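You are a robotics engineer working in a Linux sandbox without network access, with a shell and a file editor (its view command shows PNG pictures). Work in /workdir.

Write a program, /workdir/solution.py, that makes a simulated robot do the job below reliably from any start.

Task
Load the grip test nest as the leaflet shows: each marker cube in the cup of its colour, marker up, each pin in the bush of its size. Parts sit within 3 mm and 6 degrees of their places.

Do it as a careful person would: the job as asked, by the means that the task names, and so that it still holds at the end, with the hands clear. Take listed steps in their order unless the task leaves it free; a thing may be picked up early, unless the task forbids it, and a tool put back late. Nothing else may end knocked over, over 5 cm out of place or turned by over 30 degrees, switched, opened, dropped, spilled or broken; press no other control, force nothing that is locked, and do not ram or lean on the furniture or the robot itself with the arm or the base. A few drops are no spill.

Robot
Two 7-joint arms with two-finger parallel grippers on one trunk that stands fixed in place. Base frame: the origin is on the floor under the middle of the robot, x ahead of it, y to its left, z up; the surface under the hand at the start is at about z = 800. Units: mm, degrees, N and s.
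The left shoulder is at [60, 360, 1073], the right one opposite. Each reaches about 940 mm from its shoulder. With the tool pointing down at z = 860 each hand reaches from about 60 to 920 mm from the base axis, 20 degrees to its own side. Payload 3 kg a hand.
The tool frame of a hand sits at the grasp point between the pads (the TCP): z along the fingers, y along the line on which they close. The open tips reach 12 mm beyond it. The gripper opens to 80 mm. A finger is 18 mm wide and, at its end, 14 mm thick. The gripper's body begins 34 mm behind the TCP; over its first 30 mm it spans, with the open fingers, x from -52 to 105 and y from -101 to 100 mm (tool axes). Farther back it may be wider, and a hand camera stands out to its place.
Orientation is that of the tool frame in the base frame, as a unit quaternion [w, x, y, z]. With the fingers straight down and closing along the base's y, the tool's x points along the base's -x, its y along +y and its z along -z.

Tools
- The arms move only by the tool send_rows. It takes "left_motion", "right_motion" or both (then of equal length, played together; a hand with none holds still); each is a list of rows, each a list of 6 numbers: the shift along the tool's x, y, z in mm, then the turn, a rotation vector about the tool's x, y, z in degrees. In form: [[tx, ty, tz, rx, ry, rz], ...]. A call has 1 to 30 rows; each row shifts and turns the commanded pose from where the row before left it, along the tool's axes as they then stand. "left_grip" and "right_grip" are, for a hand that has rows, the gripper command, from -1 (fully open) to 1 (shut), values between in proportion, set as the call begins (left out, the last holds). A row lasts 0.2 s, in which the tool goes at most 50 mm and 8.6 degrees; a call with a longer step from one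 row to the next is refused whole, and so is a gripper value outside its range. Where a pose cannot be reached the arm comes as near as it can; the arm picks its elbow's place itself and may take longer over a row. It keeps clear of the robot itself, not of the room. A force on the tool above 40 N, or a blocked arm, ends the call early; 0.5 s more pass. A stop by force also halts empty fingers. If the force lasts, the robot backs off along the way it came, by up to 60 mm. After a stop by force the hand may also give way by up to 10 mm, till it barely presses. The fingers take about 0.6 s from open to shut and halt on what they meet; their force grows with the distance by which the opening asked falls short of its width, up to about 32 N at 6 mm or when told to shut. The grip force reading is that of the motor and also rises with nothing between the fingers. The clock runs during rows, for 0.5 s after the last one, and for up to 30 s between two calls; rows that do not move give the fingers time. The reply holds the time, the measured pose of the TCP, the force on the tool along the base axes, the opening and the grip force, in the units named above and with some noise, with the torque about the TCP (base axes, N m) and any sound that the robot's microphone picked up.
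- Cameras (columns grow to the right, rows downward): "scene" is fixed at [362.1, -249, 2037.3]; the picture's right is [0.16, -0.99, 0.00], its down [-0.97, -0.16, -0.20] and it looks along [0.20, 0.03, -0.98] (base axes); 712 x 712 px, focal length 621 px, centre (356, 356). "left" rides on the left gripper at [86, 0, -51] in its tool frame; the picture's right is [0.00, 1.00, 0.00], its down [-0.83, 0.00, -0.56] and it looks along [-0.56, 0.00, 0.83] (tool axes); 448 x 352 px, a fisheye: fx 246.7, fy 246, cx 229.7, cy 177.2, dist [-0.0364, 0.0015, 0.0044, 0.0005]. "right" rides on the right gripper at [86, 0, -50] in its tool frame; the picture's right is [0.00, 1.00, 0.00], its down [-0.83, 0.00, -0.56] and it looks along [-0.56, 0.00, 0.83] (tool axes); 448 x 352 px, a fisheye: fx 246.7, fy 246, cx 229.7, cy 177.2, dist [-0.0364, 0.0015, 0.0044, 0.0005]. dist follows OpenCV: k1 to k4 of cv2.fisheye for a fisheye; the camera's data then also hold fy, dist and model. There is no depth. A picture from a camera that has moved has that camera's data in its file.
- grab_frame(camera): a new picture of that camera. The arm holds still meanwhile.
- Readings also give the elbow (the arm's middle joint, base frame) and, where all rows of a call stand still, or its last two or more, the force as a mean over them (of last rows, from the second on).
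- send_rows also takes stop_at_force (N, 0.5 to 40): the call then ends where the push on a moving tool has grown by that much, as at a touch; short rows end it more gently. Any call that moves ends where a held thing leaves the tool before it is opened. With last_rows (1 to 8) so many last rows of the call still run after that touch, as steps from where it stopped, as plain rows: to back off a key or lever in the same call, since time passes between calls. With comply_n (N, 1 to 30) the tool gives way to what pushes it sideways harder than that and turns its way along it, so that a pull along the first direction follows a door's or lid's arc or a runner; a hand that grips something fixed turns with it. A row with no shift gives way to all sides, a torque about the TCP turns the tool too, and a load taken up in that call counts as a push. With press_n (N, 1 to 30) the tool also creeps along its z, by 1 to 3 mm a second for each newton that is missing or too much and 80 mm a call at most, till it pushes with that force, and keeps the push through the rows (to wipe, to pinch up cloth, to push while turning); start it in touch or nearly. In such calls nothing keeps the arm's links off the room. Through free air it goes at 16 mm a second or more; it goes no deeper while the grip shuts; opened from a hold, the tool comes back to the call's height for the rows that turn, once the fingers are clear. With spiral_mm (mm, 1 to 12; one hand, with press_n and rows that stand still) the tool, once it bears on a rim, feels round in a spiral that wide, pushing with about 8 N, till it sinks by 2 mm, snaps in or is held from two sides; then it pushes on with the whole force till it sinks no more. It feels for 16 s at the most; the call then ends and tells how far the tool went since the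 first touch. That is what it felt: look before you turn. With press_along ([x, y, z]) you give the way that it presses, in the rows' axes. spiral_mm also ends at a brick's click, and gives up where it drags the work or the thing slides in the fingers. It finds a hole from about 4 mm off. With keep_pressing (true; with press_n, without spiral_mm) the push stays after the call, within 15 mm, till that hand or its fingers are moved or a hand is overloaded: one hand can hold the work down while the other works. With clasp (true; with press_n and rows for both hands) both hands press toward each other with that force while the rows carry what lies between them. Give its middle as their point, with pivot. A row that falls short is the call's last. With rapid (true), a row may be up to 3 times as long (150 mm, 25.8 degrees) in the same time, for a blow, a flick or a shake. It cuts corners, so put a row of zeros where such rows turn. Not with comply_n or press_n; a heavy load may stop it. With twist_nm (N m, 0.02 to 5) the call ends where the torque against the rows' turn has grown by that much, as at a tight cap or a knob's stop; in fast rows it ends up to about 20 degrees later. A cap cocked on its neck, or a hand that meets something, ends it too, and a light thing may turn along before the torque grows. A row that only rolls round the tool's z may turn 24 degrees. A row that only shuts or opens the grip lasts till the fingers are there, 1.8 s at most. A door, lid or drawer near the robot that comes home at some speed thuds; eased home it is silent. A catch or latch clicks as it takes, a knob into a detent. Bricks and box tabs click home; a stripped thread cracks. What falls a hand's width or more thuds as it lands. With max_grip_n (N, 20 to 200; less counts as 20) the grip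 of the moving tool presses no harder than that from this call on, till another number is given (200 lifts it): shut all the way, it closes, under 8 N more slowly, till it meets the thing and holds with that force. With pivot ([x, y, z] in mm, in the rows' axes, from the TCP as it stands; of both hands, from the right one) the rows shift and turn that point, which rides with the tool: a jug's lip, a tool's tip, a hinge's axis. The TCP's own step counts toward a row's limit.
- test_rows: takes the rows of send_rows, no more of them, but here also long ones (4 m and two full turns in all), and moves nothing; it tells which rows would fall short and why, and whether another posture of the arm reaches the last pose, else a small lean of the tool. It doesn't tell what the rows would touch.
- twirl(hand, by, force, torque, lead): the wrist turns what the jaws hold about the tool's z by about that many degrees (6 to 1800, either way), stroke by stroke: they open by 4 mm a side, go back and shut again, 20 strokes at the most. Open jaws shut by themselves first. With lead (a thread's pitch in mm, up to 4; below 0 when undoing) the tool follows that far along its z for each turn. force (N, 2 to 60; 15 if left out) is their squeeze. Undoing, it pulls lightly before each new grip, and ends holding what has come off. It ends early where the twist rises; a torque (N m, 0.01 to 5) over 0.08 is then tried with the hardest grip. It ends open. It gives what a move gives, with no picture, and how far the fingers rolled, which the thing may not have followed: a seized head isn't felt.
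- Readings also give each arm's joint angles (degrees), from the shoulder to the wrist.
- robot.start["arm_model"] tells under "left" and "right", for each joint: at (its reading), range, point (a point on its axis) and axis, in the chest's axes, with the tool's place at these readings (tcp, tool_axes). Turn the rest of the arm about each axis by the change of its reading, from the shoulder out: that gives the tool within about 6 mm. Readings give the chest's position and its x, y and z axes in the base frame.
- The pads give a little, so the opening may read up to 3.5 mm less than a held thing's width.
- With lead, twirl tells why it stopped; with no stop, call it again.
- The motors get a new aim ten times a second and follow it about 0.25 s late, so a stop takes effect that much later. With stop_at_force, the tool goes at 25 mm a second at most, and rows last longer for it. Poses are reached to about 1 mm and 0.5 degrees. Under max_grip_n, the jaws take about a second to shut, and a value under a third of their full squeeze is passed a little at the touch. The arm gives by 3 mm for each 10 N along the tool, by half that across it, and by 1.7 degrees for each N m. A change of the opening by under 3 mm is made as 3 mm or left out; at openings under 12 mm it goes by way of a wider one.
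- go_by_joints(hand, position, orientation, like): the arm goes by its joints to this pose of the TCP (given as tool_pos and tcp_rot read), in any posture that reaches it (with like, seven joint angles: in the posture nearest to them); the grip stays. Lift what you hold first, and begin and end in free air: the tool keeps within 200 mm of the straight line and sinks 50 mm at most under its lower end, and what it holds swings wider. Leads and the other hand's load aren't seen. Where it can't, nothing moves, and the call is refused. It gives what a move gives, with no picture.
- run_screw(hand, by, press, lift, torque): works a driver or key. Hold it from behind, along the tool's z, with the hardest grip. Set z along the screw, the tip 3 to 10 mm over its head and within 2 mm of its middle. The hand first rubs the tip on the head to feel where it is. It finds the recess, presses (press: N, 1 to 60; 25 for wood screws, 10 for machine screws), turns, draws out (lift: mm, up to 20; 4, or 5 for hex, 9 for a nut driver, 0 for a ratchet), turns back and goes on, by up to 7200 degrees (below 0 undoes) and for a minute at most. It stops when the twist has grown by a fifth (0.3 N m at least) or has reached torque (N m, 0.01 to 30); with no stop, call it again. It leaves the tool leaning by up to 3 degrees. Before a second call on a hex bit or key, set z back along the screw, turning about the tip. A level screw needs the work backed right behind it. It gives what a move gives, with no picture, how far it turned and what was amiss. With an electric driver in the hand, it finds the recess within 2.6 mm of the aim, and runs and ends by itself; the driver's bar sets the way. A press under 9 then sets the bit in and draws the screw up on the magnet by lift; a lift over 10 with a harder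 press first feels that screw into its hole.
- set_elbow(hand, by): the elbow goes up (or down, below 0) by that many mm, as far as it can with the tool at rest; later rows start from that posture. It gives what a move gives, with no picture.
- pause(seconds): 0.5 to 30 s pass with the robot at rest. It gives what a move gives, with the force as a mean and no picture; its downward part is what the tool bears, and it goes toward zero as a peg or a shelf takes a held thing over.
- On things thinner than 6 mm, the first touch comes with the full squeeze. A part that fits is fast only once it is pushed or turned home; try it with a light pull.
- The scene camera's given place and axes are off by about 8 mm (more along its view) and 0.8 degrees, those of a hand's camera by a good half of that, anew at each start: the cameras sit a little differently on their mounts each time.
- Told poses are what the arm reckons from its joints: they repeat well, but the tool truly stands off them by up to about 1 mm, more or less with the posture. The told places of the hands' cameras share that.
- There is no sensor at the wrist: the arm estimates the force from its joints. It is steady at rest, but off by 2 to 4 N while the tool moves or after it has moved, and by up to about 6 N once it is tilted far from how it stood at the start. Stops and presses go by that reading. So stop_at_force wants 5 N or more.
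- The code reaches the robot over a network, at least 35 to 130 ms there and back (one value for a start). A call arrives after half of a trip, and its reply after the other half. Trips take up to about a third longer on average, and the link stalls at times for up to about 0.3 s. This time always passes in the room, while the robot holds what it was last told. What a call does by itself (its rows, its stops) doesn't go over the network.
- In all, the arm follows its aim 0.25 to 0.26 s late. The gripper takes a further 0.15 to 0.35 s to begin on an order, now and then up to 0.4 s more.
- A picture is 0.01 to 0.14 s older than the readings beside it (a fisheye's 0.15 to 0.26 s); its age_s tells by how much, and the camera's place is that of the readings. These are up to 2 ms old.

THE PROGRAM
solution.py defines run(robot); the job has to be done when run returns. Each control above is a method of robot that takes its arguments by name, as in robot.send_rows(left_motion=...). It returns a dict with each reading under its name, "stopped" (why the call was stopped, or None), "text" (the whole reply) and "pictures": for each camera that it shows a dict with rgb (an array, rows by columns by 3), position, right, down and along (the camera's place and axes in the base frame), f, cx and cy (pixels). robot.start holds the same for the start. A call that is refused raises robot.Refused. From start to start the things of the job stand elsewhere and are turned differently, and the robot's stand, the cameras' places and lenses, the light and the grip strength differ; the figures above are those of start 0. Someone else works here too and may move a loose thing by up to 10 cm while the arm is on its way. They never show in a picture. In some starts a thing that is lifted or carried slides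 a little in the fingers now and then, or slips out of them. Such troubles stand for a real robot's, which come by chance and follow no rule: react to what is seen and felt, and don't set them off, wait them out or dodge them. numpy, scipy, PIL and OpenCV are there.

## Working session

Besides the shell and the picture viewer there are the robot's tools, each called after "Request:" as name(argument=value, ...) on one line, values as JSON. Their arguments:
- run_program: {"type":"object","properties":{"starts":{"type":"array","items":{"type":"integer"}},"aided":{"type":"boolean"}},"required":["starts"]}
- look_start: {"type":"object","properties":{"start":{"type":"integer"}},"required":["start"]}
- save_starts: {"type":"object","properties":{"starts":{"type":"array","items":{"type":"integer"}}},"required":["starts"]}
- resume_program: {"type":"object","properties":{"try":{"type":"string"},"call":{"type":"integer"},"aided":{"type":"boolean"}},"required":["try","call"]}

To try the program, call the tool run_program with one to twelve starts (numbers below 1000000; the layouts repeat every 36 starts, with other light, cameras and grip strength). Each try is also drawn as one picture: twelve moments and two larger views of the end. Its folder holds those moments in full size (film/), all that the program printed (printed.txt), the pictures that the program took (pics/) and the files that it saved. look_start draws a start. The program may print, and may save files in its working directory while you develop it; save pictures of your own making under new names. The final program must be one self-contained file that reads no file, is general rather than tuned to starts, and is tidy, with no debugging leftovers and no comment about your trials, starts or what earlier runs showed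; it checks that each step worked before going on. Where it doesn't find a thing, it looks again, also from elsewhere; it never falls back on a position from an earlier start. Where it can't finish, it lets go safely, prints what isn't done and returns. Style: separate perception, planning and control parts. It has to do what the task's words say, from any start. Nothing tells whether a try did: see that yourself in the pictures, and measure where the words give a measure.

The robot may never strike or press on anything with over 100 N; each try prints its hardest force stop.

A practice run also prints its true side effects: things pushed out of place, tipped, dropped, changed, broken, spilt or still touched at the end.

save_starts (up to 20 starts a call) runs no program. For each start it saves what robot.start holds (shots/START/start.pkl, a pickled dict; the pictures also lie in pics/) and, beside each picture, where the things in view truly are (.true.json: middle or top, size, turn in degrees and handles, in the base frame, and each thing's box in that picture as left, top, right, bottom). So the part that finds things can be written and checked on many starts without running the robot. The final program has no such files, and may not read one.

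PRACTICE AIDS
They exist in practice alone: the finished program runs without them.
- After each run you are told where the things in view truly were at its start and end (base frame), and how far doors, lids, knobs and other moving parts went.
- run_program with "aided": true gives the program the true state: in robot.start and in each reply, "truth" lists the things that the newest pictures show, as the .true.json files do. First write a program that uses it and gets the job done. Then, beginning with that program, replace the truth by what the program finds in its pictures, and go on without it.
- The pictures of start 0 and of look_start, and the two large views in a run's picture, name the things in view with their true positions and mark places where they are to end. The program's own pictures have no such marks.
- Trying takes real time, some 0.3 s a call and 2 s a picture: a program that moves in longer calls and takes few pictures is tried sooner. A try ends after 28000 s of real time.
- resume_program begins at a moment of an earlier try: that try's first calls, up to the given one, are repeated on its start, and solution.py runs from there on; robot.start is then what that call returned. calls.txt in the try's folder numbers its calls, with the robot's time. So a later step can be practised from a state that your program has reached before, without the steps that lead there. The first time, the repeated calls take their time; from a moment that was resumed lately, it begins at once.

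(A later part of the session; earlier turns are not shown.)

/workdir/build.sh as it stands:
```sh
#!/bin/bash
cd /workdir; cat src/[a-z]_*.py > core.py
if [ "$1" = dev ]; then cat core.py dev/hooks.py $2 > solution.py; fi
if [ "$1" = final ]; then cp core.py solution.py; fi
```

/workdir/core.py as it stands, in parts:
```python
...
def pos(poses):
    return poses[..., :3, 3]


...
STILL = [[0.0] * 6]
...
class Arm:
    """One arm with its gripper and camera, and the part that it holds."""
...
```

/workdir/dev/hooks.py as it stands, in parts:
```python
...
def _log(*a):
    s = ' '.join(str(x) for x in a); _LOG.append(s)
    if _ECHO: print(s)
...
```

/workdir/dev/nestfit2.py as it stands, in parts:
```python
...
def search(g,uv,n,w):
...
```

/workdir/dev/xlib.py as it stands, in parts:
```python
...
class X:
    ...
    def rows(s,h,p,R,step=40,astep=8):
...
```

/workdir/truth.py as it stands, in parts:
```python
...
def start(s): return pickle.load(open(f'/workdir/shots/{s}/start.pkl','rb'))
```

Request:
run_program(starts=[104,105,107,108])

```text
start 104: the program ran to its end; ended at 526 s after 311 calls; force stops 0; side effects: none; picture: runs/010_start104/film.png
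truly, at the start (base frame, mm): grip test nest middle [601.0, -349.0, 827.0], turned -101.0 degrees; blue marker cube middle [707.0, -845.0, 819.0], turned -93.0 degrees; green marker cube middle [557.0, -77.0, 827.0], turned -72.0 degrees; orange marker cube middle [619.0, -56.0, 827.0], turned -72.0 degrees; red marker cube middle [536.0, -14.0, 827.0], turned -73.0 degrees; yellow marker cube middle [599.0, 7.0, 827.0], turned -73.0 degrees; copper pin middle [784.0, 118.0, 836.0], turned -85.0 degrees; steel pin middle [780.0, 160.0, 836.0], turned -85.0 degrees; brass pin middle [777.0, 201.0, 836.0], turned -85.0 degrees; chequered calibration board middle [555.0, 185.0, 807.0], turned -86.0 degrees; blank sheet middle [642.0, -378.0, 800.0], its own corners [[493.0, -273.0, 800.0], [493.0, -483.0, 800.0], [790.0, -483.0, 800.0], [790.0, -273.0, 800.0]], 100% lying open; parts scale tare button middle [514.0, 335.0, 819.0], slid to -0.0 (shut 0.0, open 2.0); cube rack middle [588.0, -66.0, 811.0], turned -72.0 degrees; pin block middle [780.0, 160.0, 815.0], turned -85.0 degrees; parts scale middle [600.0, 390.0, 809.0], turned -90.0 degrees; nest leaflet middle [955.0, -435.0, 933.0], turned -90.0 degrees
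truly, at the end (base frame, mm): grip test nest middle [601.0, -348.0, 827.0], turned -101.0 degrees; blue marker cube middle [576.0, -343.0, 861.0], turned -56.0 degrees; green marker cube middle [527.0, -272.0, 831.0], turned -86.0 degrees; orange marker cube middle [505.0, -391.0, 831.0], turned -131.0 degrees; red marker cube middle [624.0, -414.0, 845.0], turned -101.0 degrees; yellow marker cube middle [648.0, -296.0, 845.0], turned -71.0 degrees; copper pin middle [713.0, -308.0, 838.0], turned 49.0 degrees; steel pin middle [702.0, -368.0, 838.0], turned -160.0 degrees; brass pin middle [690.0, -427.0, 838.0], turned -165.0 degrees
truly, parts that move: parts scale tare button slides from 0 (shut) to 2 (open) mm: -0 at the start, -0 to -0 on the way, -0 at the end; red stop button slides from 0 (shut) to 8 (open) mm: 0 at the start, 0 to 0 on the way, 0 at the end; console power switch turns from -12 (shut) to 12 (open) degrees: 12 at the start, 12 to 12 on the way, 12 at the end; clear button slides from 0 (shut) to 3 (open) mm: -0 at the start, -0 to -0 on the way, -0 at the end; calibrate button slides from 0 (shut) to 3 (open) mm: -0 at the start, -0 to -0 on the way, -0 at the end; scan button slides from 0 (shut) to 3 (open) mm: -0 at the start, -0 to -0 on the way, -0 at the end; clamp wheel turns from 0 (shut) to 360 (open) degrees: 350 at the start, 350 to 350 on the way, 350 at the end; camera dial turns from -45 (shut) to 45 (open) degrees: -45 at the start, -45 to -45 on the way, -45 at the end
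red: it slipped out of the fingers
brass: it slipped out of the fingers
All parts are in the nest.

start 105: the program ran to its end; ended at 419 s after 245 calls; force stops 0; side effects: none; picture: runs/010_start105/film.png
truly, at the start (base frame, mm): grip test nest middle [651.0, -298.0, 827.0], turned -73.0 degrees; blue marker cube middle [707.0, -745.0, 819.0], turned -93.0 degrees; green marker cube middle [663.0, -33.0, 827.0], turned -91.0 degrees; orange marker cube middle [729.0, -34.0, 827.0], turned -91.0 degrees; red marker cube middle [664.0, 33.0, 827.0], turned -92.0 degrees; yellow marker cube middle [730.0, 32.0, 827.0], turned -92.0 degrees; copper pin middle [765.0, 237.0, 836.0], turned -57.0 degrees; steel pin middle [742.0, 273.0, 836.0], turned -57.0 degrees; brass pin middle [719.0, 308.0, 836.0], turned -57.0 degrees; blank sheet middle [642.0, -278.0, 800.0], its own corners [[493.0, -173.0, 800.0], [493.0, -383.0, 800.0], [790.0, -383.0, 800.0], [790.0, -173.0, 800.0]], 100% lying open; chequered calibration board middle [555.0, 285.0, 807.0], turned -86.0 degrees; pin block middle [742.0, 273.0, 815.0], turned -57.0 degrees; cube rack middle [696.0, -34.0, 811.0], turned -91.0 degrees; parts scale tare button middle [514.0, 435.0, 819.0], slid to -0.0 (shut 0.0, open 2.0); red stop button middle [885.0, 195.0, 870.0], slid to 0.0 (shut 0.0, open 8.0); drop area sheet middle [637.0, -551.0, 800.0], its own corners [[488.0, -446.0, 800.0], [488.0, -656.0, 800.0], [785.0, -656.0, 800.0], [785.0, -446.0, 800.0]], 100% lying open
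truly, at the end (base frame, mm): grip test nest middle [651.0, -299.0, 827.0], turned -73.0 degrees; blue marker cube middle [625.0, -307.0, 861.0], turned -28.0 degrees; green marker cube middle [550.0, -266.0, 831.0], turned -58.0 degrees; orange marker cube middle [584.0, -383.0, 831.0], turned -103.0 degrees; red marker cube middle [701.0, -348.0, 845.0], turned -73.0 degrees; yellow marker cube middle [666.0, -231.0, 845.0], turned -43.0 degrees; copper pin middle [731.0, -213.0, 838.0], turned -58.0 degrees; steel pin middle [748.0, -270.0, 838.0], turned -148.0 degrees; brass pin middle [766.0, -328.0, 838.0], turned -133.0 degrees; parts scale tare button middle [514.0, 435.0, 819.0], slid to -0.0 (shut 0.0, open 2.0); parts scale middle [600.0, 490.0, 809.0], turned -90.0 degrees
truly, parts that move: parts scale tare button slides from 0 (shut) to 2 (open) mm: -0 at the start, -0 to -0 on the way, -0 at the end; red stop button slides from 0 (shut) to 8 (open) mm: 0 at the start, 0 to 0 on the way, 0 at the end; scan button slides from 0 (shut) to 3 (open) mm: -0 at the start, -0 to -0 on the way, -0 at the end; calibrate button slides from 0 (shut) to 3 (open) mm: -0 at the start, -0 to -0 on the way, -0 at the end; console power switch turns from -12 (shut) to 12 (open) degrees: 12 at the start, 12 to 12 on the way, 12 at the end; clear button slides from 0 (shut) to 3 (open) mm: -0 at the start, -0 to -0 on the way, -0 at the end; camera dial turns from -45 (shut) to 45 (open) degrees: -45 at the start, -45 to -45 on the way, -45 at the end
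All parts are in the nest.

start 107: the program ran to its end; ended at 442 s after 261 calls; force stops 0; side effects: none; picture: runs/010_start107/film.png
truly, at the start (base frame, mm): grip test nest middle [699.0, -295.0, 827.0], turned -118.0 degrees; blue marker cube middle [807.0, -795.0, 819.0], turned -93.0 degrees; green marker cube middle [671.0, 0.0, 827.0], turned -98.0 degrees; orange marker cube middle [736.0, -9.0, 827.0], turned -98.0 degrees; red marker cube middle [680.0, 65.0, 827.0], turned -99.0 degrees; yellow marker cube middle [745.0, 56.0, 827.0], turned -99.0 degrees; copper pin middle [860.0, 232.0, 836.0], turned -63.0 degrees; steel pin middle [841.0, 270.0, 836.0], turned -63.0 degrees; brass pin middle [823.0, 308.0, 836.0], turned -63.0 degrees; chequered calibration board middle [655.0, 235.0, 807.0], turned -86.0 degrees; parts scale tare button middle [614.0, 385.0, 819.0], slid to -0.0 (shut 0.0, open 2.0); cube rack middle [703.0, -5.0, 811.0], turned -98.0 degrees; blank sheet middle [742.0, -328.0, 800.0], its own corners [[593.0, -223.0, 800.0], [593.0, -433.0, 800.0], [890.0, -433.0, 800.0], [890.0, -223.0, 800.0]], 100% lying open; pin block middle [841.0, 270.0, 815.0], turned -63.0 degrees; parts scale middle [700.0, 440.0, 809.0], turned -90.0 degrees
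truly, at the end (base frame, mm): grip test nest middle [699.0, -294.0, 827.0], turned -118.0 degrees; blue marker cube middle [676.0, -282.0, 861.0], turned -73.0 degrees; green marker cube middle [651.0, -200.0, 831.0], turned -103.0 degrees; orange marker cube middle [593.0, -307.0, 831.0], turned -148.0 degrees; red marker cube middle [700.0, -365.0, 845.0], turned -118.0 degrees; yellow marker cube middle [758.0, -258.0, 845.0], turned -88.0 degrees; copper pin middle [817.0, -290.0, 838.0], turned -116.0 degrees; steel pin middle [789.0, -342.0, 838.0], turned -116.0 degrees; brass pin middle [760.0, -396.0, 838.0], turned -133.0 degrees
truly, parts that move: parts scale tare button slides from 0 (shut) to 2 (open) mm: -0 at the start, -0 to -0 on the way, -0 at the end; console power switch turns from -12 (shut) to 12 (open) degrees: 12 at the start, 12 to 12 on the way, 12 at the end; clear button slides from 0 (shut) to 3 (open) mm: -0 at the start, -0 to -0 on the way, -0 at the end; scan button slides from 0 (shut) to 3 (open) mm: -0 at the start, -0 to -0 on the way, -0 at the end; red stop button slides from 0 (shut) to 8 (open) mm: 0 at the start, 0 to 0 on the way, 0 at the end; calibrate button slides from 0 (shut) to 3 (open) mm: -0 at the start, -0 to -0 on the way, -0 at the end; camera dial turns from -45 (shut) to 45 (open) degrees: -45 at the start, -45 to -45 on the way, -45 at the end
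All parts are in the nest.

start 108: the program ran to its end; ended at 533 s after 326 calls; force stops 0; side effects: none; picture: runs/010_start108/film.png
truly, at the start (base frame, mm): grip test nest middle [617.0, -294.0, 827.0], turned -102.0 degrees; blue marker cube middle [707.0, -745.0, 819.0], turned -93.0 degrees; green marker cube middle [480.0, 24.0, 827.0], turned -88.0 degrees; orange marker cube middle [546.0, 27.0, 827.0], turned -88.0 degrees; red marker cube middle [478.0, 90.0, 827.0], turned -89.0 degrees; yellow marker cube middle [544.0, 93.0, 827.0], turned -89.0 degrees; copper pin middle [779.0, 249.0, 836.0], turned -118.0 degrees; steel pin middle [799.0, 286.0, 836.0], turned -118.0 degrees; brass pin middle [818.0, 323.0, 836.0], turned -118.0 degrees; blank sheet middle [642.0, -278.0, 800.0], its own corners [[494.0, -173.0, 800.0], [494.0, -383.0, 800.0], [790.0, -383.0, 800.0], [790.0, -173.0, 800.0]], 100% lying open; chequered calibration board middle [555.0, 285.0, 807.0], turned -86.0 degrees; cube rack middle [513.0, 26.0, 811.0], turned -88.0 degrees; console power switch middle [882.0, 10.0, 853.0], turned to 12.0 degrees (shut -12.0, open 12.0); parts scale tare button middle [514.0, 435.0, 819.0], slid to -0.0 (shut 0.0, open 2.0); nest leaflet middle [955.0, -335.0, 933.0], turned -90.0 degrees; marker pen middle [930.0, -100.0, 809.0], turned -6.0 degrees
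truly, at the end (base frame, mm): grip test nest middle [617.0, -292.0, 827.0], turned -102.0 degrees; blue marker cube middle [591.0, -287.0, 861.0], turned -57.0 degrees; green marker cube middle [545.0, -214.0, 831.0], turned -87.0 degrees; orange marker cube middle [519.0, -333.0, 831.0], turned -132.0 degrees; red marker cube middle [637.0, -360.0, 845.0], turned -102.0 degrees; yellow marker cube middle [663.0, -241.0, 845.0], turned -72.0 degrees; copper pin middle [729.0, -255.0, 838.0], turned -178.0 degrees; steel pin middle [716.0, -314.0, 838.0], turned -163.0 degrees; brass pin middle [703.0, -373.0, 838.0], turned 137.0 degrees; parts scale middle [600.0, 490.0, 809.0], turned -90.0 degrees
truly, parts that move: console power switch turns from -12 (shut) to 12 (open) degrees: 12 at the start, 12 to 12 on the way, 12 at the end; parts scale tare button slides from 0 (shut) to 2 (open) mm: -0 at the start, -0 to -0 on the way, -0 at the end; clamp wheel turns from 0 (shut) to 360 (open) degrees: 350 at the start, 350 to 350 on the way, 350 at the end; clear button slides from 0 (shut) to 3 (open) mm: -0 at the start, -0 to -0 on the way, -0 at the end; calibrate button slides from 0 (shut) to 3 (open) mm: -0 at the start, -0 to -0 on the way, -0 at the end; scan button slides from 0 (shut) to 3 (open) mm: -0 at the start, -0 to -0 on the way, -0 at the end; red stop button slides from 0 (shut) to 8 (open) mm: 0 at the start, 0 to 0 on the way, 0 at the end; camera dial turns from -45 (shut) to 45 (open) degrees: -45 at the start, -45 to -45 on the way, -45 at the end
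yellow: it slipped out of the fingers
All parts are in the nest.
```

```bash
cd /workdir && cat > dev/drops.py <<'E'

# ---- injected drops (practice only) ----
_send = Arm.send
_state = {}
def _faulty(self, rows, opening=None, **options):
    if 'rng' not in _state: _state['rng'] = np.random.default_rng(int(self.robot.start['pictures']['scene']['rgb'][::7, ::7].sum()) + _SEED)
    rng = _state['rng']
    if self.part and len(rows) > 12 and not options and opening is None:
        n = _state[self.part.name] = _state.get(self.part.name, 0) + 1
        if rng.random() < (0.85, 0.25, 0.0)[min(n - 1, 2)]:
            k = int(rng.integers(8 if self.part.name == 'blue' else 2, len(rows) - 3))
            _send(self, rows[:k]); part = self.part; self.part = None
            _send(self, rows[k:k + 4], opening=part.width + 8); _log('INJECT drop', part.name, pos(self.tool))
            _send(self, STILL * 2); self.part = part
            return _send(self, STILL * 6, opening=0.0)
    return _send(self, rows, opening, **options)
Arm.send = _faulty
_SEED = 0
E
cat > dev/summary.py <<'E'
import sys,re,glob,numpy as np
def arr(s): return np.array(s.split(),float)
for d in sorted(glob.glob('/workdir/runs/%s_*'%sys.argv[1])):
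    L=open(d+'/log.txt').read().split('\n'); cam=None; last=None; out=[]; sc={}; F=0; cal=False
    for i,l in enumerate(L):
        m=re.match(r'#(\d+) pic (\w+)',l)
        if m: cam=m.group(2); n=m.group(1)
        cal|='calib scene' in l
        m=re.match(r'\s+sight (nest|rack|pin block) \d \[(.*?)\] y(\S+)',l)
        if m:
            p=np.r_[arr(m.group(2))[:2],float(m.group(3))]
            if cam=='scene' and cal: sc.setdefault(m.group(1),[]).append(p)
            if m.group(1)=='nest' and cam=='right' and cal:
                if last is not None and (np.hypot(*(p-last)[:2])>2.8 or abs(p[2]-last[2])>1.4): out.append('#%s %s'%(n,(p-last).round(1)))
                last=p
        m=re.search(r' F \[(.*?)\]',l)
        if m: F=max(F,np.linalg.norm(arr(m.group(1).replace(',',' '))))
    print(d[-12:],'maxF %.0f'%F,'press',sum("'press_n'" in l for l in L),'spirals',sum('spiral_mm' in l for l in L),'nest',out,'| scene d',{k[:5]:(v[-1]-v[0]).round().tolist() for k,v in sc.items()})
    for l in L:
        if 'held' in l and ' d [' in l and np.abs(arr(l.split(' d [')[1].split(']')[0])).max()>3.5: print('     ',re.sub(r'\s+',' ',l))
    if len(sys.argv)>2:
        for l in L:
            if re.search('INJECT|DISCOVER|SETBACK|Traceback|PLAN.*(none|seat=False)|lost',l): print('   ',re.sub(r'\s+',' ',l)[:150])
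E
python dev/summary.py 010; ./build.sh dev dev/drops.py
```

```text
010_start104 maxF 5 press 0 spirals 0 nest [] | scene d {'nest': [-0.0, 1.0, -0.0], 'rack': [-0.0, -0.0, 0.0], 'pin b': [0.0, 2.0, -1.0]}
010_start105 maxF 10 press 2 spirals 0 nest ['#187 [-0.2 -3.1 -0.5]'] | scene d {'nest': [-0.0, -1.0, -0.0], 'rack': [-0.0, 0.0, 0.0], 'pin b': [-1.0, -1.0, 0.0]}
010_start107 maxF 4 press 0 spirals 0 nest [] | scene d {'nest': [0.0, 1.0, 0.0], 'rack': [-0.0, -0.0, 0.0], 'pin b': [-1.0, -0.0, 0.0]}
010_start108 maxF 5 press 0 spirals 0 nest [] | scene d {'pin b': [-7.0, 6.0, -12.0]}
```

Request:
run_program(starts=[2,9,13])

```text
start 2: the program ran to its end; ended at 3553 s after 2301 calls; force stops 0; side effects: none; picture: runs/011_start2/film.png
truly, at the start (base frame, mm): grip test nest middle [718.0, -291.0, 827.0], turned -81.0 degrees; blue marker cube middle [807.0, -745.0, 819.0], turned -93.0 degrees; green marker cube middle [588.0, 18.0, 827.0], turned -68.0 degrees; orange marker cube middle [649.0, 43.0, 827.0], turned -68.0 degrees; red marker cube middle [563.0, 79.0, 827.0], turned -69.0 degrees; yellow marker cube middle [624.0, 104.0, 827.0], turned -69.0 degrees; copper pin middle [799.0, 250.0, 836.0], turned -82.0 degrees; steel pin middle [793.0, 292.0, 836.0], turned -82.0 degrees; brass pin middle [787.0, 333.0, 836.0], turned -82.0 degrees; blank sheet middle [742.0, -278.0, 800.0], its own corners [[593.0, -173.0, 800.0], [593.0, -383.0, 800.0], [890.0, -383.0, 800.0], [890.0, -173.0, 800.0]], 100% lying open; chequered calibration board middle [655.0, 285.0, 807.0], turned -86.0 degrees; parts scale tare button middle [614.0, 435.0, 819.0], slid to -0.0 (shut 0.0, open 2.0); cube rack middle [619.0, 31.0, 811.0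], turned -68.0 degrees; pin block middle [793.0, 292.0, 815.0], turned -82.0 degrees; parts scale middle [700.0, 490.0, 809.0], turned -90.0 degrees; drop area sheet middle [737.0, -551.0, 800.0], its own corners [[588.0, -446.0, 800.0], [588.0, -656.0, 800.0], [885.0, -656.0, 800.0], [885.0, -446.0, 800.0]], 100% lying open
truly, at the end (base frame, mm): grip test nest middle [718.0, -289.0, 827.0], turned -80.0 degrees; blue marker cube middle [693.0, -294.0, 861.0], turned -35.0 degrees; green marker cube middle [623.0, -243.0, 831.0], turned -65.0 degrees; orange marker cube middle [643.0, -364.0, 831.0], turned -110.0 degrees; red marker cube middle [763.0, -343.0, 845.0], turned -80.0 degrees; yellow marker cube middle [742.0, -224.0, 845.0], turned -50.0 degrees; copper pin middle [809.0, -212.0, 838.0], turned -124.0 degrees; steel pin middle [589.0, 34.0, 824.0], turned 74.0 degrees; brass pin middle [830.0, -331.0, 838.0], turned 152.0 degrees
truly, parts that move: parts scale tare button slides from 0 (shut) to 2 (open) mm: -0 at the start, -0 to -0 on the way, -0 at the end; calibrate button slides from 0 (shut) to 3 (open) mm: -0 at the start, -0 to -0 on the way, -0 at the end; scan button slides from 0 (shut) to 3 (open) mm: -0 at the start, -0 to -0 on the way, -0 at the end; clear button slides from 0 (shut) to 3 (open) mm: -0 at the start, -0 to -0 on the way, -0 at the end; clamp wheel turns from 0 (shut) to 360 (open) degrees: 350 at the start, 350 to 350 on the way, 350 at the end; console power switch turns from -12 (shut) to 12 (open) degrees: 12 at the start, 12 to 12 on the way, 12 at the end; red stop button slides from 0 (shut) to 8 (open) mm: 0 at the start, 0 to 0 on the way, 0 at the end; camera dial turns from -45 (shut) to 45 (open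) degrees: -45 at the start, -45 to -45 on the way, -45 at the end
n it squarely
steel: no hand can take it where it is
brass: it slipped out of the fingers
steel: the fingers did not close on it squarely
steel: no hand can take it where it is
steel: the fingers did not close on it squarely
steel: no hand can take it where it is
steel: no hand can take it where it is
steel: no hand can take it where it is
steel: no hand can take it where it is
steel: no hand can take it where it is
steel: no hand can take it where it is
steel: no hand can take it where it is
steel: no hand can take it where it is
steel: no hand can take it where it is
steel: no hand can take it where it is
steel: no hand can take it where it is
steel: no hand can take it where it is
steel: no hand can take it where it is
steel: no hand can take it where it is
steel: no hand can take it where it is
steel: no hand can take it where it is
steel: no hand can take it where it is
steel: no hand can take it where it is
steel: no hand can take it where it is
steel: the fingers did not close on it squarely
steel: no hand can take it where it is
steel: no hand can take it where it is
steel: no hand can take it where it is
steel: no hand can take it where it is
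steel: no hand can take it where it is
steel: no hand can take it where it is
steel: no hand can take it where it is
steel: no hand can take it where it is
steel: no hand can take it where it is
steel: no hand can take it where it is
steel: no hand can take it where it is
steel: the fingers did not close on it squarely
steel: no hand can take it where it is
steel: no hand can take it where it is
steel: no hand can take it where it is
steel: no hand can take it where it is
steel: no hand can take it where it is
steel: no hand can take it where it is
steel: no hand can take it where it is
steel: no hand can take it where it is
steel: no hand can take it where it is
steel: no hand can take it where it is
steel: no hand can take it where it is
steel: no hand can take it where it is
steel: no hand can take it where it is
steel: no hand can take it where it is
steel: no hand can take it where it is
steel: no hand can take it where it is
steel: no hand can take it where it is
steel: no hand can take it where it is
steel: no hand can take it where it is
steel: no hand can take it where it is
steel: no hand can take it where it is
steel: no hand can take it where it is
steel: no hand can take it where it is
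steel: no hand can take it where it is
steel: no hand can take it where it is
Not done. Not in the nest: steel.

start 9: the program ran to its end; ended at 799 s after 492 calls; force stops 0; side effects: none; picture: runs/011_start9/film.png
truly, at the start (base frame, mm): grip test nest middle [607.0, -242.0, 827.0], turned -116.0 degrees; blue marker cube middle [707.0, -745.0, 819.0], turned -93.0 degrees; green marker cube middle [675.0, 89.0, 827.0], turned -96.0 degrees; orange marker cube middle [741.0, 82.0, 827.0], turned -96.0 degrees; red marker cube middle [683.0, 154.0, 827.0], turned -97.0 degrees; yellow marker cube middle [748.0, 147.0, 827.0], turned -97.0 degrees; copper pin middle [714.0, 267.0, 836.0], turned -74.0 degrees; steel pin middle [703.0, 307.0, 836.0], turned -74.0 degrees; brass pin middle [691.0, 347.0, 836.0], turned -74.0 degrees; chequered calibration board middle [555.0, 285.0, 807.0], turned -86.0 degrees; parts scale tare button middle [514.0, 435.0, 819.0], slid to -0.0 (shut 0.0, open 2.0); pin block middle [703.0, 307.0, 815.0], turned -74.0 degrees; blank sheet middle [642.0, -278.0, 800.0], its own corners [[494.0, -173.0, 800.0], [494.0, -383.0, 800.0], [790.0, -383.0, 800.0], [790.0, -173.0, 800.0]], 100% lying open; parts scale middle [600.0, 490.0, 809.0], turned -90.0 degrees; cube rack middle [708.0, 85.0, 811.0], turned -96.0 degrees; sponge middle [790.0, 500.0, 816.0]
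truly, at the end (base frame, mm): grip test nest middle [609.0, -238.0, 827.0], turned -115.0 degrees; blue marker cube middle [586.0, -228.0, 861.0], turned -70.0 degrees; green marker cube middle [557.0, -146.0, 831.0], turned -101.0 degrees; orange marker cube middle [505.0, -256.0, 831.0], turned -145.0 degrees; red marker cube middle [615.0, -308.0, 845.0], turned -115.0 degrees; yellow marker cube middle [668.0, -199.0, 845.0], turned -85.0 degrees; copper pin middle [727.0, -228.0, 838.0], turned -180.0 degrees; steel pin middle [701.0, -282.0, 838.0], turned -81.0 degrees; brass pin middle [676.0, -336.0, 838.0], turned -66.0 degrees; parts scale tare button middle [514.0, 435.0, 819.0], slid to -0.0 (shut 0.0, open 2.0); parts scale middle [600.0, 490.0, 809.0], turned -90.0 degrees
truly, parts that move: parts scale tare button slides from 0 (shut) to 2 (open) mm: -0 at the start, -0 to -0 on the way, -0 at the end; red stop button slides from 0 (shut) to 8 (open) mm: 0 at the start, 0 to 0 on the way, 0 at the end; console power switch turns from -12 (shut) to 12 (open) degrees: 12 at the start, 12 to 12 on the way, 12 at the end; scan button slides from 0 (shut) to 3 (open) mm: -0 at the start, -0 to -0 on the way, -0 at the end; calibrate button slides from 0 (shut) to 3 (open) mm: -0 at the start, -0 to -0 on the way, -0 at the end; clear button slides from 0 (shut) to 3 (open) mm: -0 at the start, -0 to -0 on the way, -0 at the end; camera dial turns from -45 (shut) to 45 (open) degrees: -45 at the start, -45 to -45 on the way, -45 at the end; clamp wheel turns from 0 (shut) to 360 (open) degrees: 350 at the start, 350 to 350 on the way, 350 at the end
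blue: it slipped out of the fingers
blue: it slipped out of the fingers
blue: it slipped out of the fingers
yellow: it slipped out of the fingers
red: it slipped out of the fingers
copper: it slipped out of the fingers
copper: it slipped out of the fingers
steel: it slipped out of the fingers
brass: it slipped out of the fingers
All parts are in the nest.

start 13: the program ran to its end; ended at 11519 s after 6962 calls; force stops 0; side effects: none; picture: runs/011_start13/film.png
truly, at the start (base frame, mm): grip test nest middle [623.0, -336.0, 827.0], turned -86.0 degrees; blue marker cube middle [707.0, -845.0, 819.0], turned -93.0 degrees; green marker cube middle [586.0, -73.0, 827.0], turned -83.0 degrees; orange marker cube middle [652.0, -65.0, 827.0], turned -83.0 degrees; red marker cube middle [579.0, -7.0, 827.0], turned -84.0 degrees; yellow marker cube middle [644.0, 1.0, 827.0], turned -84.0 degrees; copper pin middle [798.0, 160.0, 836.0], turned -113.0 degrees; steel pin middle [815.0, 198.0, 836.0], turned -113.0 degrees; brass pin middle [831.0, 237.0, 836.0], turned -113.0 degrees; chequered calibration board middle [555.0, 185.0, 807.0], turned -86.0 degrees; parts scale tare button middle [514.0, 335.0, 819.0], slid to -0.0 (shut 0.0, open 2.0); pin block middle [815.0, 198.0, 815.0], turned -113.0 degrees; red stop button middle [885.0, 95.0, 870.0], slid to 0.0 (shut 0.0, open 8.0); parts scale middle [600.0, 390.0, 809.0], turned -90.0 degrees; blank sheet middle [642.0, -378.0, 800.0], its own corners [[494.0, -273.0, 800.0], [494.0, -483.0, 800.0], [790.0, -483.0, 800.0], [790.0, -273.0, 800.0]], 100% lying open; cube rack middle [619.0, -69.0, 811.0], turned -83.0 degrees
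truly, at the end (base frame, mm): grip test nest middle [623.0, -336.0, 827.0], turned -86.0 degrees; blue marker cube middle [597.0, -338.0, 861.0], turned -41.0 degrees; green marker cube middle [530.0, -281.0, 831.0], turned -71.0 degrees; orange marker cube middle [589.0, -270.0, 827.0], turned -106.0 degrees; red marker cube middle [662.0, -393.0, 845.0], turned -86.0 degrees; yellow marker cube middle [654.0, -273.0, 845.0], turned -56.0 degrees; copper pin middle [690.0, -186.0, 811.0], turned -83.0 degrees; steel pin middle [725.0, -328.0, 838.0], turned 49.0 degrees; brass pin middle [601.0, 61.0, 809.0], turned -84.0 degrees
truly, parts that move: parts scale tare button slides from 0 (shut) to 2 (open) mm: -0 at the start, -0 to -0 on the way, -0 at the end; red stop button slides from 0 (shut) to 8 (open) mm: 0 at the start, 0 to 0 on the way, 0 at the end; scan button slides from 0 (shut) to 3 (open) mm: -0 at the start, -0 to -0 on the way, -0 at the end; console power switch turns from -12 (shut) to 12 (open) degrees: 12 at the start, 12 to 12 on the way, 12 at the end; clear button slides from 0 (shut) to 3 (open) mm: -0 at the start, -0 to -0 on the way, -0 at the end; calibrate button slides from 0 (shut) to 3 (open) mm: -0 at the start, -0 to -0 on the way, -0 at the end; clamp wheel turns from 0 (shut) to 360 (open) degrees: 350 at the start, 350 to 350 on the way, 350 at the end; camera dial turns from -45 (shut) to 45 (open) degrees: -45 at the start, -45 to -45 on the way, -45 at the end
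 is
orange: no hand can take it where it is
orange: no hand can take it where it is
copper: no hand can take it where it is
copper: no hand can take it where it is
copper: no hand can take it where it is
copper: no hand can take it where it is
copper: no hand can take it where it is
copper: no hand can take it where it is
copper: no hand can take it where it is
copper: no hand can take it where it is
copper: no hand can take it where it is
copper: no hand can take it where it is
copper: no hand can take it where it is
copper: no hand can take it where it is
copper: no hand can take it where it is
copper: no hand can take it where it is
copper: no hand can take it where it is
copper: no hand can take it where it is
copper: no hand can take it where it is
copper: no hand can take it where it is
copper: no hand can take it where it is
copper: no hand can take it where it is
copper: no hand can take it where it is
copper: no hand can take it where it is
copper: no hand can take it where it is
copper: no hand can take it where it is
copper: no hand can take it where it is
copper: no hand can take it where it is
copper: no hand can take it where it is
copper: no hand can take it where it is
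copper: no hand can take it where it is
copper: no hand can take it where it is
brass: no hand can take it where it is
brass: no hand can take it where it is
brass: no hand can take it where it is
brass: no hand can take it where it is
brass: no hand can take it where it is
brass: no hand can take it where it is
brass: no hand can take it where it is
brass: no hand can take it where it is
brass: no hand can take it where it is
brass: no hand can take it where it is
brass: no hand can take it where it is
brass: no hand can take it where it is
brass: no hand can take it where it is
brass: no hand can take it where it is
brass: no hand can take it where it is
brass: it does not stay in one place
brass: no hand can take it where it is
brass: it does not stay in one place
brass: no hand can take it where it is
brass: no hand can take it where it is
brass: no hand can take it where it is
brass: no hand can take it where it is
brass: no hand can take it where it is
brass: no hand can take it where it is
brass: no hand can take it where it is
brass: no hand can take it where it is
brass: no hand can take it where it is
brass: no hand can take it where it is
brass: no hand can take it where it is
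brass: no hand can take it where it is
Not done. Not in the nest: orange, copper, brass.
```

```bash
cd /workdir; python dev/summary.py 011 v | grep -v "no hand\|PLAN.*none\|slipped" | awk '{k=$1 $2; c[k]++; if (c[k]<=9 || /INJECT|011_/) print; if (/011_/) delete c}' | cut -c1-170
```

```text
/011_start13 maxF 5 press 0 spirals 0 nest [] | scene d {'nest': [-0.0, -0.0, 0.0], 'rack': [-0.0, -0.0, 0.0], 'pin b': [0.0, -0.0, 1.0]}
    INJECT drop yellow [ 651.9 -260.7 933.3]
     DISCOVER yellow [ 687.38 -196.12 818. ] 3 True [ 687.09 -197.64 818.7 ] y170.9 t90.0 m0.89 None 0.9s
    PLAN yellow right seat=False cost 26.5 0.1s
    PLAN yellow right seat=False cost 22.2 0.5s
    SETBACK the way is out of the right arm's reach
    SETBACK the way is out of the right arm's reach
    SETBACK the way is out of the right arm's reach
    SETBACK the way is out of the right arm's reach
    SETBACK the way is out of the right arm's reach
    SETBACK the way is out of the right arm's reach
    SETBACK the way is out of the right arm's reach
    INJECT drop red [ 620.2 -201.4 928.4]
     DISCOVER red [ 601.43 -134.94 818. ] 3 True [ 593.18 -140.92 832.98] y-86.5 t64.4 m0.97 None 0.6s
    INJECT drop orange [ 557.2 -352.4 951.8]
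     DISCOVER orange [ 586.1 -273.48 818. ] 3 True [ 588.42 -271.19 827.28] y-105.8 t0.0 m0.98 None 0.8s
     DISCOVER orange [654.87 -61.07 818. ] 3 True [ 587.72 -271.86 827.21] y-106.0 t0.1 m0.95 None 0.3s
     DISCOVER orange [ 586.06 -273.49 818. ] 3 True [ 588.58 -271.2 827.23] y-105.9 t0.0 m0.98 None 0.6s
     DISCOVER orange [ 661.71 -386.9 818. ] 3 True [ 588.75 -271.06 827.36] y-105.9 t0.1 m0.95 None 0.4s
     DISCOVER orange [ 562.39 -275.35 818. ] 3 True [ 588.8 -271.33 826.81] y-105.5 t0.1 m0.97 None 0.6s
     DISCOVER orange [ 639.34 -275.24 818. ] 3 True [ 588.38 -271.08 827.38] y-106.0 t0.1 m0.98 None 0.6s
     DISCOVER orange [ 539.92 -403.95 818. ] 3 True [ 589.06 -271.08 826.91] y-106.0 t0.0 m0.97 None 0.6s
     DISCOVER orange [654.81 -61.12 818. ] 3 True [ 587.74 -271.26 827.08] y-105.7 t0.0 m0.95 None 0.4s
     DISCOVER orange [ 520.39 -413.28 818. ] 3 True [ 590.25 -270.82 826.06] y-105.9 t0.1 m0.95 None 0.5s
    PLAN copper left seat=False cost 10.6 0.2s
    INJECT drop copper [716.6 108.4 945. ]
     DISCOVER copper [800.84 170.04 818. ] 3 True [779.01 149.16 860.22] y-47.0 t0.2 m0.85 None 9.2s
    INJECT drop copper [ 723.6 -240.1 942.4]
     DISCOVER copper [ 684.7 -182.58 818. ] 3 True [ 689.99 -187.1 810.19] y96.5 t90.1 m0.93 None 2.7s
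     DISCOVER copper [ 684.86 -182.58 818. ] 3 True [ 690.25 -187.13 809.81] y96.4 t90.0 m0.92 None 2.7s
     DISCOVER copper [ 719.34 -269.41 818. ] 3 True [ 690.3 -186.81 810.06] y96.7 t90.0 m0.95 None 2.7s
     DISCOVER copper [ 639.28 -275.52 818. ] 3 True [ 690.17 -187.38 810.2 ] y96.7 t90.0 m0.94 None 2.2s
     DISCOVER copper [644.13 -57.4 818. ] 3 True [ 689.89 -187.08 809.71] y96.4 t90.0 m0.88 None 2.1s
     DISCOVER copper [607. -65.81 818. ] 3 True [ 689.11 -187.44 810.69] y96.5 t90.0 m0.92 None 2.2s
     DISCOVER copper [ 562.33 -275.32 818. ] 3 True [ 690.83 -187.69 809.99] y96.3 t90.0 m0.92 None 2.2s
     DISCOVER copper [615.29 -0.56 818. ] 3 True [ 689.62 -187.84 809.73] y95.5 t90.0 m0.89 None 2.3s
    PLAN steel left seat=False cost 10.6 0.1s
    INJECT drop steel [697.7 110.7 946.1]
     DISCOVER steel [739.9 171.04 818. ] 3 True [745.08 181.68 807.88] y79.1 t90.0 m0.67 None 5.5s
    PLAN steel left seat=False cost 19.9 0.1s
    PLAN brass left seat=False cost 10.2 0.1s
    INJECT drop brass [581.9 19.3 946.8]
     DISCOVER brass [597.21 50.12 818. ] 3 True [599.97 60.7 808.46] y95.8 t90.1 m0.91 None 1.5s
     DISCOVER brass [844.51 252.46 818. ] 3 True [600.8 66.69 814.14] y58.3 t123.9 m0.88 None 1.4s
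     DISCOVER brass [597.25 50.25 818. ] 3 True [599.74 60.35 808.34] y95.9 t89.9 m0.95 None 1.5s
     DISCOVER brass [592.72 -50.85 818. ] 3 True [601.22 60.23 807.55] y96.2 t90.0 m0.92 None 1.4s
     DISCOVER brass [615.23 10.36 818. ] 3 True [599.75 60.43 808.54] y95.9 t89.9 m0.97 None 1.5s
     DISCOVER brass [644.01 -57.31 818. ] 3 True [601.15 60.08 807.85] y96.1 t90.1 m0.93 None 1.4s
     DISCOVER brass [607.31 -65.66 818. ] 3 True [601.99 60.78 807.2 ] y96.2 t90.0 m0.89 None 1.4s
     DISCOVER brass [546.8 -57.63 818. ] 3 True [602.15 60.3 806.48] y96.3 t89.9 m0.90 None 1.4s
     DISCOVER brass [ 660.68 -108.36 818. ] 3 True [601.27 60.58 807.83] y96.1 t90.0 m0.92 None 1.3s
    PLAN brass right seat=False cost 14.4 0.2s
    PLAN brass right seat=False cost 13.9 0.2s
    PLAN brass right seat=False cost 13.5 0.2s
    SETBACK it does not stay in one place
    PLAN brass right seat=False cost 18.1 0.1s
    SETBACK it does not stay in one place
    PLAN brass right seat=False cost 15.9 0.2s
    PLAN brass right seat=False cost 14.3 0.2s
    PLAN brass right seat=False cost 15.6 0.4s
    PLAN brass right seat=False cost 15.2 0.1s
    SETBACK it does not stay in one place
    SETBACK it does not stay in one place
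    SETBACK it does not stay in one place
s/011_start2 maxF 6 press 0 spirals 0 nest [] | scene d {'nest': [0.0, 1.0, 0.0], 'rack': [-0.0, -0.0, -0.0], 'pin b': [-0.0, -1.0, -0.0]}
    INJECT drop blue [ 706.6 -358. 923.2]
     DISCOVER blue [ 793.72 -512.43 818. ] 3 True [ 727.78 -443.8 818.99] y-54.3 t0.1 m0.96 None 0.6s
    INJECT drop yellow [ 709.8 -136.5 934.7]
     DISCOVER yellow [ 709.9 -136.6 818. ] 3 True [681.12 -54.15 840.08] y-60.5 t0.1 m0.98 None 0.8s
    INJECT drop red [609.2 -19.6 922.4]
     DISCOVER red [609.5 -20.6 818. ] 3 True [564.17 79.46 832.47] y-69.0 t65.6 m0.93 None 0.5s
    INJECT drop green [ 617.6 -232.3 929.9]
     DISCOVER green [ 601.34 -175.77 818. ] 3 True [ 609.16 -162.76 818.67] y-66.5 t0.1 m0.98 None 0.8s
     DISCOVER orange [645.6 -75.7 818. ] 3 True [642.94 -27.5 840.17] y-75.4 t0.2 m0.95 None 0.4s
    PLAN copper left seat=False cost 10.5 0.2s
    PLAN steel left seat=False cost 10.5 0.2s
    INJECT drop steel [554.4 -3.7 911.5]
     DISCOVER steel [554.1 -4.2 818. ] 3 False None 4.6s
     DISCOVER steel [808.02 316.98 818. ] 3 True [810.13 286.85 828.7 ] y7.6 t90.0 m0.58 None 4.6s
     DISCOVER steel [810.13 286.85 818. ] 3 True [817.39 260.78 823.9 ] y7.0 t90.0 m0.72 None 4.8s
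     DISCOVER steel [817.39 260.78 818. ] 3 True [814.67 263.16 832.13] y10.2 t103.1 m0.24 None 6.7s
    PLAN steel left seat=False cost 22.3 0.1s
     DISCOVER steel [807.95 316.56 818. ] 3 True [809.48 299.26 827.79] y8.0 t90.0 m0.53 None 5.4s
     DISCOVER steel [807.92 316.81 818. ] 3 True [811.27 288.43 827.62] y7.9 t90.0 m0.56 None 4.9s
     DISCOVER steel [811.27 288.43 818. ] 3 False None 9.8s
     DISCOVER steel [792.47 292.5 818. ] 3 False None 5.5s
     DISCOVER steel [ 818.08 -273.21 818. ] 3 False None 7.4s
    PLAN steel right seat=False cost 16.8 0.3s
    PLAN steel right seat=False cost 17.1 0.3s
    SETBACK the fingers did not close on it squarely
    PLAN brass left seat=False cost 10.3 0.2s
    INJECT drop brass [680.8 187.2 945. ]
     DISCOVER brass [738.13 217.62 818. ] 3 True [743.62 230.07 808.59] y110.0 t90.0 m0.94 None 1.4s
    PLAN brass left seat=False cost 20.3 0.1s
    PLAN steel right seat=False cost 28.9 0.1s
    SETBACK the fingers did not close on it squarely
    PLAN steel right seat=False cost 39.7 0.1s
    SETBACK the fingers did not close on it squarely
    PLAN steel right seat=False cost 39.0 0.0s
    SETBACK the fingers did not close on it squarely
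    PLAN steel right seat=False cost 35.1 0.1s
    SETBACK the fingers did not close on it squarely
s/011_start9 maxF 10 press 2 spirals 0 nest [] | scene d {'nest': [2.0, 3.0, 1.0], 'rack': [0.0, -0.0, 0.0], 'pin b': [0.0, -1.0, 0.0]}
     DISCOVER blue [ 711.21 -744.42 818. ] 3 True [ 711.18 -747.04 819.53] y-92.3 t0.3 m0.88 None 0.5s
    INJECT drop blue [ 631.4 -423.5 905.4]
     DISCOVER blue [ 647.88 -495.85 818. ] 3 True [ 649.82 -495.9 819.39] y-81.8 t0.3 m0.87 None 0.5s
     DISCOVER blue [ 621.12 -399.35 818. ] 3 True [ 626.93 -400.7 819.46] y-74.4 t0.2 m0.91 None 0.9s
    PLAN yellow left seat=False cost 13.9 0.2s
    INJECT drop yellow [ 626.8 -148.7 932.2]
     DISCOVER yellow [606.19 -70.8 818. ] 3 True [611.81 -69.61 819.63] y-95.9 t0.1 m0.96 None 1.1s
     DISCOVER red [686.4 89.1 818. ] 3 True [673.82 79.6 865.62] y-94.7 t0.1 m0.82 None 0.7s
    PLAN copper left seat=False cost 10.3 0.2s
    INJECT drop copper [500.4 19.4 941.1]
     DISCOVER copper [549.76 7.69 818. ] 3 True [554.06 8.59 810.64] y56.7 t90.1 m0.82 None 1.4s
    PLAN copper left seat=False cost 16.8 0.3s
    INJECT drop copper [527.9 19.6 922.7]
     DISCOVER copper [468.89 21.97 818. ] 3 True [473.28 23.25 810.31] y84.7 t90.1 m0.91 None 1.3s
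    PLAN copper left seat=False cost 16.9 0.3s
    PLAN steel left seat=False cost 10.4 0.3s
     DISCOVER steel [ 611.74 -158.15 818. ] 3 True [ 620.3 -160.78 837.89] y-0.0 t0.1 m0.79 None 1.5s
    PLAN brass left seat=False cost 10.3 0.3s
    INJECT drop brass [500.5 20.2 944.2]
     DISCOVER brass [522.54 -33.48 818. ] 3 True [528.81 -30.7 808.5 ] y11.6 t90.0 m0.94 None 2.3s
    PLAN brass left seat=False cost 19.3 0.3s
```

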